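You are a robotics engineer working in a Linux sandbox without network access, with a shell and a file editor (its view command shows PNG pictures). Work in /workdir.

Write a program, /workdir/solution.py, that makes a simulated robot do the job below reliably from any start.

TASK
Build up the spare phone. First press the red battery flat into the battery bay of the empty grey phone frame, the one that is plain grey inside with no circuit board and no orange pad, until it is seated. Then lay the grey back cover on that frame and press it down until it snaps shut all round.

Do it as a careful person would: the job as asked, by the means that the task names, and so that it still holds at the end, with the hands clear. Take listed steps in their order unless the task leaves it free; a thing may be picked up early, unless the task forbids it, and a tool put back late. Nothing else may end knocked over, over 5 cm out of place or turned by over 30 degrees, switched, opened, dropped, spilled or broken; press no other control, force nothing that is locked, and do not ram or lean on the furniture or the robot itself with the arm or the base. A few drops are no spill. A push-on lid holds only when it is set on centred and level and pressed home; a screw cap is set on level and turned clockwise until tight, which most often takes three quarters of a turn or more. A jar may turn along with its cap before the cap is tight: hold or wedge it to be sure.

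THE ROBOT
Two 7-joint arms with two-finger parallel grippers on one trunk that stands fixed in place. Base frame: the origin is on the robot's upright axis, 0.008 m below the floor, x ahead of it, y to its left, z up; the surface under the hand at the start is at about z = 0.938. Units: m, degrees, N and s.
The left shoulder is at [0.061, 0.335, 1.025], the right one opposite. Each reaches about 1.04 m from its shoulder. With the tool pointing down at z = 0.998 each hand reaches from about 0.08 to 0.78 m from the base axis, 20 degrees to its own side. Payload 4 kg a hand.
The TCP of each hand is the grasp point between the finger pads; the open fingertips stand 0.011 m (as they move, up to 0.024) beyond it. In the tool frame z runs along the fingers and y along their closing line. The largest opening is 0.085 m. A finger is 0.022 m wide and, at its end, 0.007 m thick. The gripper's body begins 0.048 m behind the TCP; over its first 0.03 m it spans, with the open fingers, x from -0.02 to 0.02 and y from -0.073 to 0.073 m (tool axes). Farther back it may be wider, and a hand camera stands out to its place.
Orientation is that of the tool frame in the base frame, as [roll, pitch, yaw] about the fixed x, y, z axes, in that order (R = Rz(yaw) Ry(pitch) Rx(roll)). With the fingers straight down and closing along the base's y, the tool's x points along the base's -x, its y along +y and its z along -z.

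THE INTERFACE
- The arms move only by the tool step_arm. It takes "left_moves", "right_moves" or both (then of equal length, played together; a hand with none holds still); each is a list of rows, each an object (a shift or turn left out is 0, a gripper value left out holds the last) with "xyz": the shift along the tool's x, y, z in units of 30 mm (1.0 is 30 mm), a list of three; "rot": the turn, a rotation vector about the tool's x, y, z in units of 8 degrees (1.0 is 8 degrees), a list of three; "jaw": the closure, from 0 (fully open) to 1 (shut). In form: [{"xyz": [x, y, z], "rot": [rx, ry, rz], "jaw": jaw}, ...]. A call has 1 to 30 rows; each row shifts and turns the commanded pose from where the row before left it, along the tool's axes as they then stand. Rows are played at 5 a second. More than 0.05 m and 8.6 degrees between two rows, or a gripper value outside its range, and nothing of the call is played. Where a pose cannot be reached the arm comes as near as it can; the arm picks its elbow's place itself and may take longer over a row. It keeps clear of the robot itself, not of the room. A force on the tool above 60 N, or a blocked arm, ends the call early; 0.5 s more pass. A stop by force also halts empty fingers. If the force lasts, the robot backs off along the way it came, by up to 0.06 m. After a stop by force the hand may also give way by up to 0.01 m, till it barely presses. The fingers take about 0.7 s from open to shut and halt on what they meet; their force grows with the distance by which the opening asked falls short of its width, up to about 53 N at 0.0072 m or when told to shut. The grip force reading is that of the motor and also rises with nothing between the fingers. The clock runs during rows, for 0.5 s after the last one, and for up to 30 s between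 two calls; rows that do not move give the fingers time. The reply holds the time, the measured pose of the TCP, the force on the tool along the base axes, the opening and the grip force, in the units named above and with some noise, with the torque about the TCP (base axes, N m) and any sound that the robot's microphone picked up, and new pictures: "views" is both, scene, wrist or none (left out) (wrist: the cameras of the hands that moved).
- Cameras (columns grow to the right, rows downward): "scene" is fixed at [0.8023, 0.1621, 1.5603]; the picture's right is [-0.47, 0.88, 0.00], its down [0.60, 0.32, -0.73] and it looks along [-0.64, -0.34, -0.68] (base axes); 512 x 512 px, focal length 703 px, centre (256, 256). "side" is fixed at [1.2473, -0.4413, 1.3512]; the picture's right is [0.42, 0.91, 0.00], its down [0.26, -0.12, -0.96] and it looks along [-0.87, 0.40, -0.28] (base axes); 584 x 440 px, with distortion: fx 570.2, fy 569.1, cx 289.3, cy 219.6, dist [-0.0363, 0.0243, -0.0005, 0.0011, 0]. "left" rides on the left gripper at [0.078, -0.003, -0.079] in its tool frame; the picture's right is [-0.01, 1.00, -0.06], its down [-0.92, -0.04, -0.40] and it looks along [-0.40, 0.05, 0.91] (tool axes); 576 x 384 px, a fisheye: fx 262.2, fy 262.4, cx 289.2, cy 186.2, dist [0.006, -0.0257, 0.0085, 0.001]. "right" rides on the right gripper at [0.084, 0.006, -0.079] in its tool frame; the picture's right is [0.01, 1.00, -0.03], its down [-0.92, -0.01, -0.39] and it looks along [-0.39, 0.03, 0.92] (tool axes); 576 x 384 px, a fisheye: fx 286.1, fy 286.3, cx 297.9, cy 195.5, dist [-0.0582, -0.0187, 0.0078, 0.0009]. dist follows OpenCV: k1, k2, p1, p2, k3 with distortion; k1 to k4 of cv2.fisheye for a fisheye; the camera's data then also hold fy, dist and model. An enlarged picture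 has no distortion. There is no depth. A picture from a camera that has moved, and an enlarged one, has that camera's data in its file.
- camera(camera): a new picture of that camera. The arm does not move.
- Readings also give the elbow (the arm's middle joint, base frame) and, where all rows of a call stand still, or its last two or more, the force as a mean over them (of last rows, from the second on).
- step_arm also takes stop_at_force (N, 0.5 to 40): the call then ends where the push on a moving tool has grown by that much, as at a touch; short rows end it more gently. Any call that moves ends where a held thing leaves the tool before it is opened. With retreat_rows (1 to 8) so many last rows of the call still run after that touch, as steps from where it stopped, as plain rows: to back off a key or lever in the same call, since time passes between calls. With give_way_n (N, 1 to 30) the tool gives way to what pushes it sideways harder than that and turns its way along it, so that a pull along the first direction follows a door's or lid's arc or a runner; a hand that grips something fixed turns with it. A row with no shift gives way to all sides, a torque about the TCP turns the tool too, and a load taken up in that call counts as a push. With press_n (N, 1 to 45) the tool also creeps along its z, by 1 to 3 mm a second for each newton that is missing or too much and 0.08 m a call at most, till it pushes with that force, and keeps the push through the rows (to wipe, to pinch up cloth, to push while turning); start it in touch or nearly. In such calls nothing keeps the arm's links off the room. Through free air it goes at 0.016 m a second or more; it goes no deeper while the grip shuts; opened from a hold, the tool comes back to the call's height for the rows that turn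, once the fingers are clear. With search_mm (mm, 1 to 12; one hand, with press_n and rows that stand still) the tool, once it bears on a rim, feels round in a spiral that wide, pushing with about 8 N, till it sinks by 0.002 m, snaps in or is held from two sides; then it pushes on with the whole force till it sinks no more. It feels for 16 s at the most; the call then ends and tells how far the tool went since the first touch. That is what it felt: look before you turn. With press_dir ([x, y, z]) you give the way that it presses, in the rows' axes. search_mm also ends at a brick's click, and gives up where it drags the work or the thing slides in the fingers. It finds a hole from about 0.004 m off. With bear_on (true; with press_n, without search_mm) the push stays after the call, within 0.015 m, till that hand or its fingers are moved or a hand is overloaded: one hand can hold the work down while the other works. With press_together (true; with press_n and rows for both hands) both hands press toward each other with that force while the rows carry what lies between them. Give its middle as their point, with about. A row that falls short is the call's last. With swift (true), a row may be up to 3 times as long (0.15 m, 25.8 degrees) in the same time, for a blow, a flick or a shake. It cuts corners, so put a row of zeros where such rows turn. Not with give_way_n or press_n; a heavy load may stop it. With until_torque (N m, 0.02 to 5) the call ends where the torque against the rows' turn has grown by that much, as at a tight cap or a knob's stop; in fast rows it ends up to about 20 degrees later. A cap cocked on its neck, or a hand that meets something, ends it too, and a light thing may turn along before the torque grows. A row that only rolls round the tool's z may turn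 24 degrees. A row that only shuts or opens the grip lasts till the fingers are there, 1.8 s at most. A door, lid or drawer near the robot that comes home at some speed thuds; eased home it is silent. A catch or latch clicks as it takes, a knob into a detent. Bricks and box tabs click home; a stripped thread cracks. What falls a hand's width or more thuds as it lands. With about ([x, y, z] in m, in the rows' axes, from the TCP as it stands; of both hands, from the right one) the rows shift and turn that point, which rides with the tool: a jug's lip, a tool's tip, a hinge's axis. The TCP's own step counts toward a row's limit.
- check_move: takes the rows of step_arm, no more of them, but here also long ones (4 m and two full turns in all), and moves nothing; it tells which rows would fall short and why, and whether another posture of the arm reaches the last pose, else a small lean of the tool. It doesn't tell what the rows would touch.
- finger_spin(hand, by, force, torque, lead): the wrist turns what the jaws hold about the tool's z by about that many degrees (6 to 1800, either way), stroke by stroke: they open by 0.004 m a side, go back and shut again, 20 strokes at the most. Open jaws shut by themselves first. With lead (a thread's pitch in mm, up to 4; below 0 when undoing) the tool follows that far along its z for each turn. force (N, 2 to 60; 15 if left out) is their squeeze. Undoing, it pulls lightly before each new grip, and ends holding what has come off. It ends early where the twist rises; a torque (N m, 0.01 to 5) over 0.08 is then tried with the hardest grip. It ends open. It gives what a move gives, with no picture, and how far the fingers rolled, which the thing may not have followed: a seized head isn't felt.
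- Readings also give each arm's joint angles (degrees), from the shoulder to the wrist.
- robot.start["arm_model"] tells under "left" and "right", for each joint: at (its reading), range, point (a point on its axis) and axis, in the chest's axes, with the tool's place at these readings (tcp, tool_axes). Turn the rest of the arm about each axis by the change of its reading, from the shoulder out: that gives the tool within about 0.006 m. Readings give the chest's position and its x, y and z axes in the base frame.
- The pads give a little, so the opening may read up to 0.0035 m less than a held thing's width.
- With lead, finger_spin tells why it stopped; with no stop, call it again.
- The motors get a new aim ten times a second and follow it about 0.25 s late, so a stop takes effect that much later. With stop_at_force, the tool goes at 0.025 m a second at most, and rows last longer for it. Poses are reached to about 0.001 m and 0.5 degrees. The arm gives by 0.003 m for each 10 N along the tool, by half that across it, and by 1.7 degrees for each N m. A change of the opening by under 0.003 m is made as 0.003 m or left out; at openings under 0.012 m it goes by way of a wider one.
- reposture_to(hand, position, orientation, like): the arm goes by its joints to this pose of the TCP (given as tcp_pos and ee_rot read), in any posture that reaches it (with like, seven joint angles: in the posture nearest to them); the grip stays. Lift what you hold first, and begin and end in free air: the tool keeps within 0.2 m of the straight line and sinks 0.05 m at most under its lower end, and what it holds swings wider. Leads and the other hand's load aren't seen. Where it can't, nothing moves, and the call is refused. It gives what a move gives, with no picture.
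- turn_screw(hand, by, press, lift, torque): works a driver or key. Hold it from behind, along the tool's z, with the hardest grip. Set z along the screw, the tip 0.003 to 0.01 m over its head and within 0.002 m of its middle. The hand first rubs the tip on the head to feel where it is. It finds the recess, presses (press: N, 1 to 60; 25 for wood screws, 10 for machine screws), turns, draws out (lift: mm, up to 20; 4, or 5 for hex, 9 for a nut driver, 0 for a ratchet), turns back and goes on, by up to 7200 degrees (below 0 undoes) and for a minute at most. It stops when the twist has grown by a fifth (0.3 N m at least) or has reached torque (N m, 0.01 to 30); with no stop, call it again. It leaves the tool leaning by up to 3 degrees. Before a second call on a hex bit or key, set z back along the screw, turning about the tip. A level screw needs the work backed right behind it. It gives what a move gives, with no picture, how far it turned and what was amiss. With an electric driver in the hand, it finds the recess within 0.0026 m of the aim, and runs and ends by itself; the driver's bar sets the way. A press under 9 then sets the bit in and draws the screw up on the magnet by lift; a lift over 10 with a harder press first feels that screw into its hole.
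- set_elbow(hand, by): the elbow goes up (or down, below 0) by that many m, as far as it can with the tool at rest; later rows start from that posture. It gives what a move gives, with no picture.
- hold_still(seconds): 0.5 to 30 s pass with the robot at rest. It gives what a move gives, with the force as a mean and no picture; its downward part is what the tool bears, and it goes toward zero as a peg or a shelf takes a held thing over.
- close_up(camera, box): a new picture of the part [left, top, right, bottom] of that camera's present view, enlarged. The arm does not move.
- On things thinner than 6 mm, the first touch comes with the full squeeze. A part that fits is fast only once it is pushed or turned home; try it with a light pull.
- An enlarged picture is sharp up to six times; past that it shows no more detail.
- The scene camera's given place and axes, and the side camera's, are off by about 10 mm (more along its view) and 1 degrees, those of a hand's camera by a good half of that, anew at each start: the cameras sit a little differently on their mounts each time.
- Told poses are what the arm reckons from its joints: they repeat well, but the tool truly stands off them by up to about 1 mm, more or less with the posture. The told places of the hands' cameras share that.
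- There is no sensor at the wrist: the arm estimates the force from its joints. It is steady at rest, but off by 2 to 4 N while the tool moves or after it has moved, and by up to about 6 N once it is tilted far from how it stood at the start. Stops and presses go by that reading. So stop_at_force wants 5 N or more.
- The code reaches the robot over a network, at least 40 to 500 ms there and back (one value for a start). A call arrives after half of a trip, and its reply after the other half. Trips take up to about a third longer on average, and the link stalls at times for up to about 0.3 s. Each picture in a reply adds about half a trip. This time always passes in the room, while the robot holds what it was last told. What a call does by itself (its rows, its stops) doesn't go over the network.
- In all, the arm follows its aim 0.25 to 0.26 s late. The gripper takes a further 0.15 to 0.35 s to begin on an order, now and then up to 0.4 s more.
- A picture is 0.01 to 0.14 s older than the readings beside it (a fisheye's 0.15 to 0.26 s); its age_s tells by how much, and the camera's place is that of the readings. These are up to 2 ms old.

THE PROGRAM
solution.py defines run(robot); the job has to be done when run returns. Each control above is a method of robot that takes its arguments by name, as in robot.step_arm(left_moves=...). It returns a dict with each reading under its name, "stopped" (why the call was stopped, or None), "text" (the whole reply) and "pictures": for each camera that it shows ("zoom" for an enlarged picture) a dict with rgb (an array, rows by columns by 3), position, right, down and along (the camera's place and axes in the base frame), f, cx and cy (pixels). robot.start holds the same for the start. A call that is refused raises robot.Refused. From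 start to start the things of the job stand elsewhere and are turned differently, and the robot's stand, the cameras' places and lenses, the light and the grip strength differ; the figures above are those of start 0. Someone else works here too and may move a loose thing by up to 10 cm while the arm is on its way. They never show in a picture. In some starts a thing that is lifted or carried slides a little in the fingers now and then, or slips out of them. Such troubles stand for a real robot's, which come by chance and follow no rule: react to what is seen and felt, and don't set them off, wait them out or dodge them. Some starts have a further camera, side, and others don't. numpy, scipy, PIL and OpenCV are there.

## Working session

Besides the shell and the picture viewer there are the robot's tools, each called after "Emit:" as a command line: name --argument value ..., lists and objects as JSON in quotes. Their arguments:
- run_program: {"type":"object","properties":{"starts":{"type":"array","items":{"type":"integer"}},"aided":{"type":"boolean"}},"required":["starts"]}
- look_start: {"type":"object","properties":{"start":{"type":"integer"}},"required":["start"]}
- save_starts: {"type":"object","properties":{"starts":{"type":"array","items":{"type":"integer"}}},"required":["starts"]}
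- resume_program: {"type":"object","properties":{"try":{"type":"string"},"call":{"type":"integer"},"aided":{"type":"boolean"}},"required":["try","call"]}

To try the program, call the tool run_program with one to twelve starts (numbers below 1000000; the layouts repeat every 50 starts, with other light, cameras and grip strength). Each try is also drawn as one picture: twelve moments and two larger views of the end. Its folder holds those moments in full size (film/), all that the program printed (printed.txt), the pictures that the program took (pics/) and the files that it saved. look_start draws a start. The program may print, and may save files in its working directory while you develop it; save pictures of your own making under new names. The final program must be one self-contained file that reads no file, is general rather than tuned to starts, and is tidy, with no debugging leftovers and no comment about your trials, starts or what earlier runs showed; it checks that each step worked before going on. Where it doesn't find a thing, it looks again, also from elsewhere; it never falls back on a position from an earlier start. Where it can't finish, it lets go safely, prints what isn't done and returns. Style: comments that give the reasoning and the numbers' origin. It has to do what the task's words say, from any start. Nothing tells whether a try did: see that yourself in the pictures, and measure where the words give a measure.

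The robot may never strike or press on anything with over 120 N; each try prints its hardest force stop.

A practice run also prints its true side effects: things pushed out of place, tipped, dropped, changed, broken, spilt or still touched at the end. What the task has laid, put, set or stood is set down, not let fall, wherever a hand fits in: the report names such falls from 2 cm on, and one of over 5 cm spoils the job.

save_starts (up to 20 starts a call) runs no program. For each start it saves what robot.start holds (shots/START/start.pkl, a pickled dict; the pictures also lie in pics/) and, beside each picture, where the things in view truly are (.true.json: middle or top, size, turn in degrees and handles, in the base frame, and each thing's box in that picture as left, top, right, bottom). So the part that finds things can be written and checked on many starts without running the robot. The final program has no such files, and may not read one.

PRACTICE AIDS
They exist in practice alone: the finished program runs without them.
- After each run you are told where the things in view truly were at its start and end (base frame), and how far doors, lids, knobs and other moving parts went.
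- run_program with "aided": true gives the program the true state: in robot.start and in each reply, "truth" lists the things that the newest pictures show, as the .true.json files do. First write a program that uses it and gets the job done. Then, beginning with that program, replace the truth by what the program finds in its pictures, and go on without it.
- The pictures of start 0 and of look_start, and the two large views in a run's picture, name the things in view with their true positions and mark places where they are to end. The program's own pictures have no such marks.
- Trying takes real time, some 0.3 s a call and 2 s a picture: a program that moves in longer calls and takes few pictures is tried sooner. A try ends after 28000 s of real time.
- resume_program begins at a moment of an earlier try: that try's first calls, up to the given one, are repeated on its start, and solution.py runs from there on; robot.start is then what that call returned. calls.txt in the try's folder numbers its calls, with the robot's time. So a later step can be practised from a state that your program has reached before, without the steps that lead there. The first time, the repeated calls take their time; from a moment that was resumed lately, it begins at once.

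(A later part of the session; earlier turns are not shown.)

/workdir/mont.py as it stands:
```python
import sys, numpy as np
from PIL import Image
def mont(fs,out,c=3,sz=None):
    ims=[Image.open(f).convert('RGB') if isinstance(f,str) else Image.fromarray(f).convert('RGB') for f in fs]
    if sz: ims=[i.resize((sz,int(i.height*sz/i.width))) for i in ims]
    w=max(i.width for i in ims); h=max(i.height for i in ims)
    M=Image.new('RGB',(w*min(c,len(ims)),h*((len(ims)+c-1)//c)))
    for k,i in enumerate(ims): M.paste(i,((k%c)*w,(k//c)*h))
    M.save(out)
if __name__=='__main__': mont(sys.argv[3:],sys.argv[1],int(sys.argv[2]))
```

```bash
cd /workdir && sed -n 1,420p src/c_job.py
```

```text
Seat = namedtuple("Seat", "along wall landing loose home")
SEATS = {BATTERY: Seat(-20 * MM, 3.4 * MM, (1.5 * MM, 6.6 * MM), 7.8 * MM, 6.3 * MM),
         COVER: Seat(0.0, 4.8 * MM, (0.7 * MM, 2.6 * MM), 9.7 * MM, 7.8 * MM)}
BAY = Part("bay", 65 * MM, 86 * MM, 0, 0, ())
FINGERTIPS = Part("fingertips", 22 * MM, 22 * MM, 0, 0, ())
PLAY, SQUEEZE = 7 * MM, 3.3 * MM
GRASP_OFFSETS = np.arange(-30, 31, 3) * MM
LOW, HIGH = 14 * MM, 27 * MM
VANTAGES = [(0.45, 0.15), (0.55, 0.15), (0.37, 0.15), (0.48, 0.30)]
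CALIBRATION_STANDS = [(-125, 20, 55, 105), (-40, 35, -55, 75), (40, 20, -55, 95), (125, 35, 55, 75),
                      (80, 40, 0, 110), (-80, 40, 0, 110)]
PARKED = (0.45, 0.47)
NEARBY = 0.13
MOST_FAILURES, MOST_SLIPS = 10, 40

DOUBT_UNCALIBRATED = (10, 10, 10, 2, 2, 5)
DOUBT_FRAME = (10, 10, 1.5, 0.3, 0.3, 5)
DOUBT_LOOSE = (10, 10, 4, 2, 2, 5)
DOUBT_HELD = (1, 3, 1, 2, 0.4, 1)


def corner_gap(part, pose, other):
    """How far, seen from above, the part's corners lie apart in two poses, at the most."""
    corners = [[x * part.width / 2, y * part.length / 2, 0] for x in (-1, 1) for y in (-1, 1)]
    return float(np.abs(apply(inverse(other) @ pose, corners) - corners)[:, :2].max())


def finger_room(part, pose, obstacles):
    """The gap between the part and the nearest obstacle beside it, for each of the grasp offsets."""
    x, y, _ = apply(inverse(pose), obstacles).T
    gap = np.abs(x) - part.width / 2
    return np.array([min(gap[(gap > 0) & (np.abs(y - offset) < 13 * MM)], default=22 * MM)
                     for offset in GRASP_OFFSETS])


class Job:
    def __init__(self, robot):
        self.robot = robot
        self.hands = [Hand(robot, "left"), Hand(robot, "right")]
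        self.hand, self.facing = self.hands[0], 90
        self.to_do = [BATTERY, COVER]
        self.places, self.map, self.jammed = {}, None, False

    def seat(self, part):
        return self.places[FRAME] @ shift(y=SEATS[part].along)

    def on_frame(self, part):
        if part not in self.places or FRAME not in self.places:
            return False
        footprint = grid(self.places[part], part.width / 2, part.length / 2, 1 * MM)
        return covers(FRAME, self.places[FRAME], footprint, -2 * MM).any()

    def sight(self, hand, part, guess):
        doubt = DOUBT_UNCALIBRATED
        if hand.calibrated:
            guess, doubt = hand.level(guess), DOUBT_FRAME if part is FRAME else DOUBT_LOOSE
        return recognise(hand.zoom(part, guess, 18 * MM), part, guess, doubt)

    def search(self, view, part, around, radius):
        """Goes through the part-sized outlines in a wide picture and looks closely at each."""
        hand = view.hand
        around = lying(*around[:2, 3], hand.table, 0)
        for guess in rough_places(view, part, around, radius, np.arange(0, 180, 3), 2.5 * MM,
                                  6 * MM if hand.calibrated else 20 * MM, count=6):
            if min(other.stretch(guess) for other in self.hands) > REACH + 0.03:
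                continue
            if part is not BATTERY and foreign_share(view, part, guess) > 0.3:
                continue
            fit = self.sight(hand, part, guess)
            familiar = part in self.places and distance(guess, self.places[part]) < 60 * MM
            if fit and (part is not COVER or familiar or hole_detail(fit.view, fit.pose) < 0.12):
                return fit
        return None

    def survey(self):
        wanted, found = [FRAME, *self.to_do], {}
        for vantage in VANTAGES:
            for hand in sorted(self.hands, key=lambda hand: hand.pose[1, 3] * hand.side):
                hand.stand_by(*vantage)
            views = [hand.look() for hand in self.hands]
            for part in wanted:
                for view in views[::-1] if part is COVER else views:
                    if part not in found:
                        fit = self.search(view, part, shift(x=0.12) @ view.camera, 0.27)
                        if fit:
                            found[part] = self.places[part] = fit.pose
            if vantage == VANTAGES[0]:
                overview = views
            if all(part in found for part in self.to_do) and (FRAME in found or self.on_frame(wanted[1])):
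                break
        self.map = TableMap(overview, self.places,
                            np.median([place[2, 3] for place in found.values()] or TABLE))
        for part in wanted[:2]:
            if part not in self.places:
                raise Trouble(f"the {part.name} is nowhere to be seen")

    def look_for(self, part):
        """Looks for the part from where the hand stands: where it last lay, or else near that."""
        fit = (self.sight(self.hand, part, self.places[part])
               or self.search(self.hand.look(), part, self.places[part], NEARBY))
        if fit:
            self.places[part] = fit.pose
        return fit

    def find(self, part):
        fit = self.look_for(part)
        if not fit:
            raise Trouble(f"the {part.name} is no longer where it was")
        return fit

    def inspect(self, part):
        """Measures the part from right above, following it if it has been moved."""
        hand = self.hand
        for _ in range(3):
            place = self.places[part]
            above = over(hand.level(place), self.facing, 40 * MM, WIDE_OPEN) @ shift(x=-22 * MM)
            hand.move(hand.within_reach(above), WIDE_OPEN)
            fit = self.find(part)
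            if corner_gap(part, fit.pose, place) < 15 * MM:
                return fit
        raise Trouble(f"the {part.name} keeps moving")

    def free_place(self, part, near, margin, hands):
        """The nearest place in the hands' reach where the part would lie on bare table."""
        shifts = grid(np.eye(4), 0.24, 0.24, 8 * MM).reshape(-1, 3)
        for offset in sorted(shifts, key=np.linalg.norm):
            place = shift(*offset) @ self.hand.level(near)
            footprint = grid(place, part.width / 2, part.length / 2, 5 * MM)
            if (all(hand.stretch(place) < REACH - 0.03 for hand in hands)
                    and not any(covers(other, pose, footprint, margin).any()
                                for other, pose in self.places.items() if other is not part)
                    and self.map.bare_share(part, place, margin) == 1):
                return place
        raise Trouble(f"there is no free place for the {part.name}")

    def feel_table(self, near):
        """How much higher than thought the table is, by a touch on a bare spot."""
        hand = self.hand
        spot = self.free_place(FINGERTIPS, near, 22 * MM, [hand])
        yaw = hand.bearing(spot) + hand.winding(hand.pose)
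        hand.move(over(lying(*spot[:3, 3], yaw), 0, 45 * MM, 0.0), 0.0)
        hand.rise(-23 * MM)
        height = hand.touch(45 * MM)
        hand.rise(45 * MM)
        return height

    def calibrate(self, part):
        hand, fits = self.hand, {}
        for stand in CALIBRATION_STANDS + CALIBRATION_STANDS[::-1]:
            if len(fits) == 4 or stand in fits:
                continue
            winding, back, aside, height = stand
            place = self.places[part]
            above = down(*place[:2, 3], place[2, 3] + height * MM, hand.bearing(place) + winding * hand.side)
            hand.move(hand.within_reach(above @ shift(-back * MM, aside * MM)), WIDE_OPEN)
            fit = self.look_for(part)
            if fit and distance(fit.pose, place) < 25 * MM:
                fits[stand] = fit
            elif fit:
                fits.clear()
        if len(fits) < 3:
            raise Trouble(f"the {part.name} was not seen from enough sides to check the camera")
        place = self.places[part]
        hand.table = place[2, 3]
        hand.table += min(self.feel_table(place @ shift(x=aside)) for aside in (-0.1, 0.1))
        mount, place, worst = solve_mount(list(fits.values()), hand.table)
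        if worst > 0.5 * MM:
            raise Trouble(f"the views of the {part.name} do not agree")
        hand.mount, hand.calibrated, self.places[part] = mount, True, place

    def choose(self, places):
        """The hand, and the way round, that serves these places with most ease; None if none can."""
        options = []
        for hand in self.hands:
            stretch = max(hand.stretch(place) for place in places)
            for facing in (90, -90):
                winding = max(abs(hand.winding(place @ turn(facing))) for place in places)
                cost = (max(stretch, 0.55) + max(stretch - 0.63, 0) + 0.004 * max(winding - 150, 0)
                        + 0.0001 * winding - 0.08 * hand.calibrated)
                if stretch < REACH or len(places) == 1:
                    options.append((cost, hand, facing))
        return min(options, key=lambda option: option[0])[1:] if options else None

    def call_up(self, choice, target):
        """Gets the other hand out of the way, and this one's camera calibrated on the target."""
        self.hand, self.facing = choice
        for other in self.hands:
            if other is not self.hand and other.pose[1, 3] * other.side < PARKED[1] - 0.02:
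                other.stand_by(*PARKED)
        if not self.hand.calibrated:
            self.calibrate(target)

    def things_beside(self, part, fit):
        """The points around a fit where its picture shows other things than the part or the frame."""
        area = (self.hand.level(fit.pose), part.width / 2 + 22 * MM, 45 * MM, 1 * MM)
        points = grid(*area)[clutter(fit.view, *area)[0]]
        return points[~covers(part, fit.pose, points, 9 * MM)
                      & ~covers(FRAME, self.places[FRAME], points, 9 * MM)]

    def frame_beside(self, part, place):
        """The points around the part where the frame would stop a finger too high for a hold."""
        points = grid(place, part.width / 2 + 22 * MM, 45 * MM, 1 * MM)
        raised = covers(FRAME, self.places[FRAME], points, 0.0)
        if part is BATTERY:
            raised &= ~covers(BAY, self.seat(part), points, 0.0)
        hold = points[..., 2] + SEATS[part].wall - self.hand.table - FRAME.height
        return points[raised & (hold < 1.5 * MM)]

    def pick(self, part, frame_fit=None):
        hand = self.hand
        fit = self.inspect(part)
        propped = self.on_frame(part) or fit.pose[2, 3] > hand.table + 2 * MM
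        place = fit.pose if propped else hand.level(fit.pose)
        room = finger_room(part, place, np.vstack([self.things_beside(part, fit), self.frame_beside(part, place)]))
        cost = np.abs(GRASP_OFFSETS) / 8 + np.maximum(15 * MM - room, 0) + (room < 11.5 * MM)
        if frame_fit and part is COVER:
            cost += np.maximum(14 * MM - finger_room(part, frame_fit.pose, self.things_beside(part, frame_fit)), 0)
        if cost.min() >= 1:
            self.shove(part)
        offset = GRASP_OFFSETS[cost.argmin()]
        grasp = place @ shift(y=offset)

        opening = part.width + PLAY
        hand.move(over(grasp, self.facing, 22 * MM, opening), opening)
        hand.move(over(grasp, self.facing, 13 * MM, opening))
        ground = hand.touch(19 * MM) + hand.table - grasp[2, 3]
        if ground > SEATS[part].wall - 1.5 * MM:
            self.shove(part)
        if propped:
            ground = max(ground, 0.0)
        hold = over(grasp, self.facing, ground + 0.5 * MM, part.width)
        hand.rise(hold[2, 3] - hand.pose[2, 3])
        hand.set_opening(part.width - SQUEEZE)
        if not hand.grips(part):
            hand.set_opening(opening)
            self.shove(part)
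        hand.load = Load(part, inverse(hold) @ shift(z=0.0 if propped else ground) @ place, place)
        hand.rise(LOW - 4 * MM * propped)

    def shove(self, part):
        """Slides a part that the fingers cannot get round to where they can, or into its bay."""
        hand, place = self.hand, self.places[part]
        if part is BATTERY and self.on_frame(part):
            points, normals, sides = outline(part)
            bay = hand.level(self.seat(part))
            in_bay = apply(inverse(bay) @ place, points)[:, :2]
            excess = np.abs(in_bay) - [BAY.width / 2, BAY.length / 2]
            worst, axis = np.unravel_index(excess.argmax(), excess.shape)
            weights = np.maximum(excess[:, axis], 1e-6) * (sides == sides[worst])
            across = sides[worst] < 2
            beside = np.average(points, axis=0, weights=weights) + normals[worst] * (10 if across else 14) * MM
            self.hover(place @ shift(*beside))
            hand.rise(FRAME.height + 0.9 * MM - hand.tip_height)
            stroke = np.average(excess[:, axis], weights=weights) + 4.7 * MM
            hand.move(shift(*-np.sign(in_bay[worst, axis]) * stroke * bay[:3, axis]) @ hand.pose, step=3 * MM)
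        else:
            way = (self.free_place(part, place, 16 * MM, [hand]) - hand.level(place))[:3, 3]
            way *= min(60 * MM / max(np.linalg.norm(way), MM), 1.0)
            self.feel(place)
            hand.push(6, [{}] * 4 + hand.rows_to(shift(*way) @ hand.pose, 3 * MM))
        hand.rise(25 * MM)
        raise Displaced(f"the {part.name} had to be slid to a better place")

    def carry(self, place):
        """Takes the load to just above a place."""
        hand = self.hand
        part, in_tool, _ = hand.load
        to_tool = inverse(in_tool)
        way = [pose @ in_tool for pose in hand.way_to(hand.level(place, LOW) @ to_tool)]
        height = HIGH if self.map.things_under(part, way, 8 * MM) else LOW
        if way[0][2, 3] < hand.table + height - 3 * MM:
            hand.move(hand.level(way[0], height) @ to_tool)
        hand.move(hand.level(place, height) @ to_tool)

    def check_load(self):
        """Measures how the load sits in the fingers, as it may have slid."""
        hand = self.hand
        part, in_tool, _ = hand.load
        view = hand.zoom(part, hand.pose @ in_tool, 12 * MM)
        fit = recognise(view, part, view.tool @ in_tool, DOUBT_HELD)
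        if not fit:
            hand.play(SETTLE)
            raise Trouble(f"the {part.name} does not sit properly in the fingers")
        hand.load = hand.load._replace(in_tool=inverse(view.tool) @ fit.pose)

    def lower(self, place, tolerance):
        """Lowers the load on to a place, and tells how high above the table it came to rest."""
        hand = self.hand
        part, in_tool, _ = hand.load
        for height in np.linspace(11, 7.5, 6) * MM:
            error = inverse(hand.level(place)) @ hand.pose @ in_tool
            kept = 0.4 * (np.linalg.norm(error[:2, 3]) < 1 * MM)
            aim = hand.level(place, height) @ lying(*kept * error[:2, 3], 0, kept * yaw_of(error))
            hand.move(aim @ inverse(in_tool))
            if corner_gap(part, hand.pose @ in_tool, hand.level(place)) < tolerance:
                break
        hand.touch(height)
        return (hand.pose @ in_tool)[2, 3] - hand.table

    def release(self):
        hand = self.hand
        part, in_tool, _ = hand.load
        self.places[part], hand.load = hand.pose @ in_tool, None
        hand.set_opening(part.width + PLAY)
        hand.rise(30 * MM)

    def set_down(self, place):
        self.carry(place)
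        self.lower(place, 3 * MM)
        self.release()

    def look_past_load(self):
        """Holds the load over bare table beside the frame, and measures both from there."""
        hand, part = self.hand, self.hand.load.part
        aside = part.width / 2 + FRAME.width / 2 + 22 * MM
        beside = max((self.places[FRAME] @ shift(x, y) for x in (-aside, aside) for y in (0, -35 * MM, 35 * MM)),
                     key=lambda place: self.map.bare_share(part, place, 10 * MM)
                     - max(hand.stretch(place) - REACH + 0.02, 0) * 20
                     - distance(place, hand.pose) / 3 - distance(place, self.places[FRAME]) * 3)
        self.carry(hand.within_reach(beside))
        self.check_load()
        self.find(FRAME)

    def lay(self, part):
        hand = self.hand
        lowest, highest = SEATS[part].landing
        for spread in (0, 0.6 * MM, 1.2 * MM):
            self.look_past_load()
            self.carry(self.seat(part))
            for x, y in [(0, 0), (0, 1), (0, -1), (1, 0), (-1, 0)][:5 if spread else 2]:
                snaps = hand.snaps
                height = self.lower(self.seat(part) @ shift(x * spread, y * spread),
                                    0.35 * MM if part is COVER else 0.8 * MM)
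                if lowest < height < highest or hand.snaps > snaps:
                    return self.release()
                if height <= lowest:
                    break
                hand.rise(10 * MM - height)
            hand.rise(5 * MM)
        raise Trouble(f"the {part.name} does not go down into place")

    def hover(self, place):
        """Brings the shut fingers to just above a place."""
        hand = self.hand
        clear = 22 * MM if hand.opening > 5 * MM else 13 * MM
        if hand.tip_height < clear - 2 * MM:
            hand.rise(clear - hand.tip_height)
        if hand.opening > 5 * MM:
            hand.move(over(hand.level(place), self.facing, clear, 0.0))
            hand.set_opening(0.0)
        hand.move(over(hand.level(place), self.facing, 15 * MM, 0.0))

    def feel(self, place):
        """The height of whatever lies at a place, by a light touch of the shut fingers."""
        self.hover(place)
        return self.hand.touch(15 * MM)

    def rests_in_seat(self, part):
        place = self.inspect(part).pose
        if part is BATTERY:
            frame = self.sight(self.hand, FRAME, self.places[FRAME])
            if frame:
                self.places[FRAME] = frame.pose
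        slope = np.abs(place[2, :2]) * [part.width * (part is BATTERY), part.length]
        if corner_gap(part, place, self.seat(part)) > 3.5 * MM or slope.max() > 2 * MM + (part is COVER) * MM:
            return False
        if 4.4 * MM < self.feel(place) < SEATS[part].loose:
            return True
        self.hand.rise(25 * MM)
        return False

    def press(self, part):
        for along in (0, -0.28, 0.28):
            spot = self.places[part] @ shift(y=along * part.length)
            height = self.feel(spot) if along else np.inf
            for force in (20, 36, 45):
                if height > SEATS[part].home:
                    self.hand.push(force)
                    height = self.feel(spot)
            if height > SEATS[part].home:
                self.jammed = True
                raise Trouble(f"the {part.name} does not snap home")
        self.hand.rise(25 * MM)

    def install(self, part):
        if not self.choose([self.places[part], self.seat(part)]):
            self.call_up(self.choose([self.places[part]]), part)
            self.pick(part)
            self.set_down(self.free_place(part, self.places[part], 16 * MM, self.hands))
        self.call_up(self.choose([self.places[part], self.seat(part)]) or self.choose([self.seat(part)]), FRAME)
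        stacked = self.on_frame(part)
        if self.jammed or not (stacked and self.rests_in_seat(part)):
            self.jammed = False
            self.pick(part, None if stacked else self.inspect(FRAME))
            self.lay(part)
            if not self.rests_in_seat(part):
                raise Trouble(f"the {part.name} lies askew on the frame")
        self.press(part)

    def let_go(self):
        hand = self.hand
        if hand.load and hand.grips(hand.load.part):
            self.set_down(self.free_place(hand.load.part, hand.load.origin, 16 * MM, [hand]))
        elif hand.load:
            self.release()

    def complete(self, part, trouble):
        failures = slips = 0
        while failures < MOST_FAILURES and slips < MOST_SLIPS:
            try:
                self.let_go()
                if isinstance(trouble, Displaced):
                    self.inspect(part)
                elif trouble or part not in self.places:
                    self.survey()
                self.install(part)
                return True
            except (Trouble, self.robot.Refused) as error:
```

```bash
cd /workdir && sed -n 420,440p src/c_job.py; cat lg.py; cat /tmp/a.py; cat t18.py; cat src/e_tol.py src/e_slip.py; ls runs
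```

```text
            except (Trouble, self.robot.Refused) as error:
                print(f"Looking again: {error}.")
                trouble = error
                slips += isinstance(error, Slipped)
                failures += not isinstance(error, Slipped)
                if not isinstance(error, Slipped) and failures % 4 == 0:
                    self.hand.calibrated = False
        return False


def run(robot):
    job = Job(robot)
    while job.to_do and job.complete(job.to_do[0], None):
        print(f"The {job.to_do.pop(0).name} is pressed home.")
    for part in job.to_do:
        print(f"Not done: the {part.name} is not pressed home.")
    job.let_go()
    for hand in job.hands:
        hand.stand_by(*PARKED)
exec(open('dat.py').read())
from collections import namedtuple
Load=namedtuple('Load','part in_tool origin')
PARTS={p.name:p for p in (FRAME,COVER,BATTERY)}
def tilt_of(pose): return float(np.degrees(np.arccos(min(abs(pose[2, 2]), 1.0))))
def ps(p): return 'None' if p is None else '[%.2f %.2f %.2f y%.2f t%.2f]'%(*p[:3,3]*1e3,yaw_of(p),tilt_of(p))
def six(d): return np.concatenate([d[:3,3]*1e3,np.degrees(Rotation.from_matrix(d[:3,:3]).as_rotvec())])
def rlog(name):
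    L=pickle.load(open(f'runs/{name}/log.pkl','rb'))
    for e in L:
        h=FH(e['hand'],e['cit']); h.mount=e['mount']; h.calibrated=e['cal']; h.opening=e['opening']; h.side=1 if e['hand']=='left' else -1
        h.load=e['load'] and Load(PARTS[e['load'][0]],e['load'][1],None)
        e['view']=View(e['pic'],h); e['P']=PARTS[e['part']]
    return L
def show(e):
    f=recognise(e['view'],e['P'],e['guess'],*e['doubts'])
    if f is None:
        f=fit_part(e['view'],e['P'],e['guess'],*e['doubts'],2.5*MM)
        print('  unrecognised; plain fit',f.support,ps(f.pose),[top_end_sign(e['view'],e['P'],f.pose@turn(a)) for a in (0,180)],foreign_share(e['view'],e['P'],f.pose))
    return draw(e['view'],[(e['P'],f)])
if __name__=='__main__':
    L=rlog(sys.argv[1])
    if len(sys.argv)==2:
        for i,e in enumerate(L): print(i,'%.1f'%e['t'],e['hand'],e['part'],e['doubts'],ps(e['guess']),ps(e['pose']))
    else:
        mont([show(L[int(i)]) for i in sys.argv[2:]],'/tmp/m.png')
exec(open('lg.py').read().split("if __name__")[0])
L=rlog('019_start4')
ims=[]
for i,e in enumerate(L):
    if e['part']=='cover' and i>=36 and distance(e['guess'],L[36]['pose'])<0.012 and e['hand']=='right':
        v=e['view']; d=e['doubts'][0]
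        print(i,e['t'],ps(e['pose']))
        for rough in rough_places(v, COVER, e['guess'], 18 * MM, np.arange(-9, 10, 1.5), 1.5 * MM, 2 * d[2] * MM):
            for r in (2.5,5):
                f=fit_part(v,COVER,rough,d,r*MM); print('   ',ps(rough),r,'%.2f'%f.support,ps(f.pose),np.bincount(f.edges.sides),f.edges.expected, '%.1f'%top_end_sign(v,COVER,f.pose))
        if len(ims)<6: ims.append(draw(v,[(COVER,f)]))
mont(ims,'/tmp/m.png')
exec(open('lg.py').read().split("if __name__")[0])
from multiprocessing import Pool
def one(n):
    log,T,H=load(n); out=[]
    for e in log:
        if e['tag']=='cand':
            w,t=who(T,e['guess'])
            for part in (FRAME,COVER):
                f=recognise(e['view'],part,e['guess'],(10,10,10,2,2,5))
                if f or w==part.name.upper():
                    out.append('%d %s %-6s as %s '%(n,e['hand'][0],w,part.name)+('None' if not f else '%.2f yawerr %.1f sign %.1f/%.1f foreign %.3f hole %.2f'%(f.support,wrap(yaw_of(f.pose)-t['yaw']) if t else 0,top_end_sign(f.view,part,f.pose),top_end_sign(f.view,part,f.pose@turn(180)),foreign_share(f.view,f.pose),hole_brightness(f.view,f.pose))))
    return out
if __name__=='__main__':
    L=sum(Pool(4).map(one,STARTS),[])
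    for l in sorted(L,key=lambda l:(l.split()[4],l.split()[2])): print(l)

_lay0=Job.lay
_K=[0]
_OFF=[(0,0),(0,1.0),(0,-1.0),(.9,0),(-.9,0),(0,.6),(0,-.6),(.5,0),(-.5,0),(0,1.4),(0,-1.4),(1.3,0),(-1.3,0),(0,0),(0,.8),(0,-.8),(.7,0),(-.7,0)]
def _lay(self,part,from_above):
    hand=self.hand
    while part is COVER and _K[0]<len(_OFF):
        x,y=_OFF[_K[0]]; _K[0]+=1
        self.look_past_load(); self.carry(self.seat(part)); self.check_load()
        snaps=hand.snaps
        h=self.lower(self.seat(part)@shift(x*MM,y*MM),0.35*MM)
        d=inverse(hand.level(self.seat(part)))@hand.pose@hand.load.in_tool
        _p('TRIAL want %.1f %.1f got %.2f %.2f yaw %.2f h %.2f'%(x,y,*d[:2,3]*1e3,yaw_of(d),h*1e3),hand.reply[hand.name+'_torque'],hand.reply[hand.name+'_ft_force'])
        if hand.snaps>snaps: return self.release()
        hand.rise(LOW-h)
    return _lay0(self,part,None)
Job.lay=_lay


def run(robot):
    global SQUEEZE
    job = Job(robot); job.survey()
    hand, facing = job.choose([job.places[BATTERY]])
    job.call_up(hand, BATTERY)
    home = job.places[BATTERY]
    for k in range(8):
        SQUEEZE = (3.3 if k % 2 else 7.5) * MM
        try:
            job.pick(hand, BATTERY, facing)
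            _p('PICKED', k, hand.opening, hand.reply[hand.name + '_gripper_force'])
            for leg in range(6):
                job.carry(hand, shift(0, 0.10 * (1 - leg % 2)) @ home)
                job.check_load(hand)
            job.set_down(hand, home)
            print(k, 'kept')
        except Trouble as t:
            print(k, 'lost', str(t)[:80])
            job.let_go(hand)
002_start0
003_start0
004_start0
005_start0
006_start0
007_start0
008_start0
009_start1
009_start9
010_start10
010_start12
010_start14
010_start16
010_start17
010_start2
010_start3
010_start4
010_start6
010_start8
011_start0
012_start0
012_start1
012_start2
012_start4
013_start2
013_start4
014_start0
014_start1
015_start0
016_start0
017_start0
017_start1
018_start12
018_start2
018_start3
018_start4
019_start0
019_start12
019_start4
020_start0
020_start9
```

```bash
cd /workdir && cat dat.py | head -60; python3 /tmp/a.py
```

```text
import glob, pickle, sys, time
exec(open('src/a_vision.py').read())
from mont import mont
np.set_printoptions(precision=2,suppress=True,linewidth=170)
class FH:
    load=None
    def __init__(s,name,cit): s.name=name; s.camera_in_tool=cit; s.mount=np.eye(4); s.opening=0.0852; s.calibrated=False
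def load(n):
    log,T=pickle.load(open(glob.glob(f'runs/0[01][90]_start{n}/log.pkl')[0],'rb'))
    H={}
    for e in log:
        h=H.setdefault(e['hand'],FH(e['hand'],e['cit'])); e['view']=View(e['pic'],h)
    return log,T,H
STARTS=[1,2,3,4,6,8,9,10,12,14,16,17]
NAMES={'spare phone frame':'FRAME','grey back cover':'COVER','red phone battery':'BAT','customer phone':'cust','black phone under repair':'repair','phone middle frame':'middle'}
def who(T,p):
    d={k:np.hypot(*(p[:2,3]-t['centre'][:2])) for k,t in T.items() if k in NAMES}
    k=min(d,key=d.get); return (NAMES[k],T[k]) if d[k]<0.03 else ('-',None)
def draw(view,fits):
    im=np.ascontiguousarray(view.lens['rgb']).copy()
    for part,f in fits:
        pose=f.pose if hasattr(f,'pose') else f
        P=apply(pose,outline(part)[0]+[0,0,0.8*part.height]); sh=view.shows(P)
        if hasattr(f,'edges') and len(f.edges.points):
            good=np.abs(misses(f.edges,inverse(view.camera)@pose))*f.edges.weights<0.3e-3
            for uv,g in zip(to_pixels(view.lens,f.edges.rays),good): cv2.circle(im,tuple(int(round(a)) for a in uv),1,(0,255,0) if g else (255,0,255),-1)
            P=P[~sh]; sh=sh[~sh]
        for uv,s in zip(to_pixels(view.lens,apply(inverse(view.camera),P)),sh): cv2.circle(im,tuple(int(round(a)) for a in uv),0 if s else 1,(255,0,0) if s else (0,128,255),-1)
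    return im
36 326.3 [411.99 -63.53 924.11 y167.05 t4.52]
    [411.30 -65.08 921.00 y167.30 t0.00] 2.5 0.96 [411.96 -63.45 923.96 y167.01 t4.06] [45 42 17 13 20] 142 6.5
    [411.30 -65.08 921.00 y167.30 t0.00] 5 0.99 [411.96 -63.53 924.11 y167.06 t4.41] [45 39 17 17 20] 139 6.7
37 328.4 None
    [409.40 -61.39 926.82 y167.05 t0.00] 2.5 0.60 [412.54 -54.28 930.33 y166.15 t5.73] [44 26  0 18 20] 126 0.0
    [409.40 -61.39 926.82 y167.05 t0.00] 5 0.80 [411.34 -54.79 932.97 y167.25 t4.20] [43 43  0 17 20] 127 0.0
38 328.4 None
    [409.80 -59.56 926.82 y168.00 t0.00] 2.5 0.62 [410.64 -60.32 930.71 y168.16 t4.43] [45 29  0 18 20] 128 0.0
    [409.80 -59.56 926.82 y168.00 t0.00] 5 0.80 [411.30 -54.75 932.93 y167.24 t4.21] [43 43  0 18 20] 127 0.0
56 341.0 [411.67 -63.94 925.04 y166.85 t3.53]
    [411.31 -62.80 921.00 y168.00 t0.00] 2.5 0.99 [411.70 -63.89 924.85 y166.80 t3.37] [43 45 18 18 20] 146 3.4
    [411.31 -62.80 921.00 y168.00 t0.00] 5 0.86 [411.76 -63.80 924.23 y166.64 t3.16] [33 36 18 18 20] 145 3.6
57 356.9 None
    [409.43 -60.34 926.82 y166.85 t0.00] 2.5 0.68 [412.41 -54.30 930.40 y166.17 t5.76] [44 27  0 18 20] 126 0.0
    [409.43 -60.34 926.82 y166.85 t0.00] 5 0.79 [411.23 -54.88 933.03 y167.25 t4.23] [43 43  0 17 20] 127 0.0
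58 356.9 None
    [409.48 -59.97 926.82 y168.00 t0.00] 2.5 0.59 [410.57 -60.73 930.59 y168.18 t4.58] [45 28  0 18 20] 128 0.0
    [409.48 -59.97 926.82 y168.00 t0.00] 5 0.79 [411.27 -54.89 932.92 y167.24 t4.28] [43 43  0 17 20] 127 0.0
76 371.1 [411.52 -63.60 925.37 y166.82 t3.47]
    [410.62 -63.20 921.00 y168.00 t0.00] 2.5 0.97 [411.54 -63.54 925.27 y166.79 t3.37] [41 44 18 18 20] 145 3.4
    [410.62 -63.20 921.00 y168.00 t0.00] 5 0.85 [411.58 -63.41 924.55 y166.64 t3.17] [32 34 18 17 20] 143 3.5
77 387.2 None
    [409.28 -59.99 926.84 y166.82 t0.00] 2.5 0.59 [411.93 -53.94 931.62 y166.54 t5.06] [43 29  0 18 20] 126 0.0
    [409.28 -59.99 926.84 y166.82 t0.00] 5 0.79 [411.15 -54.66 933.05 y167.26 t4.14] [43 43  0 17 20] 127 0.0
78 387.2 None
    [409.33 -59.63 926.84 y168.00 t0.00] 2.5 0.59 [410.46 -60.43 930.66 y168.20 t4.43] [45 30  0 18 20] 128 0.0
    [409.33 -59.63 926.84 y168.00 t0.00] 5 0.79 [411.14 -54.67 932.95 y167.25 t4.14] [43 43  0 17 20] 127 0.0
96 401.5 [411.66 -63.66 924.95 y166.87 t3.58]
    [411.65 -62.71 921.00 y168.00 t0.00] 2.5 0.99 [411.67 -63.62 924.89 y166.86 t3.46] [43 44 18 18 20] 145 3.5
    [411.65 -62.71 921.00 y168.00 t0.00] 5 0.89 [411.64 -63.54 924.44 y166.78 t3.37] [32 41 18 18 20] 145 3.5
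97 417.5 [411.89 -64.14 923.77 y167.19 t3.84]
    [409.42 -60.06 926.85 y166.87 t0.00] 2.5 0.72 [411.44 -59.25 928.79 y167.27 t4.43] [45 41  0 18 20] 128 0.0
    [409.42 -60.06 926.85 y166.87 t0.00] 5 0.79 [411.04 -54.64 933.06 y167.28 t4.27] [43 43  0 17 20] 127 0.0
98 419.5 None
    [409.63 -60.55 926.87 y167.19 t0.00] 2.5 0.72 [411.67 -59.31 928.65 y167.23 t4.42] [45 41  0 18 20] 128 0.0
    [409.63 -60.55 926.87 y167.19 t0.00] 5 0.78 [411.29 -54.74 932.93 y167.25 t4.19] [43 43  0 16 20] 128 0.0
99 419.5 None
    [409.71 -60.18 926.87 y168.00 t0.00] 2.5 0.59 [410.63 -60.37 930.67 y168.16 t4.49] [45 29  0 18 20] 128 0.0
    [409.71 -60.18 926.87 y168.00 t0.00] 5 0.78 [411.27 -54.74 932.96 y167.24 t4.11] [43 43  0 16 20] 127 0.0
```

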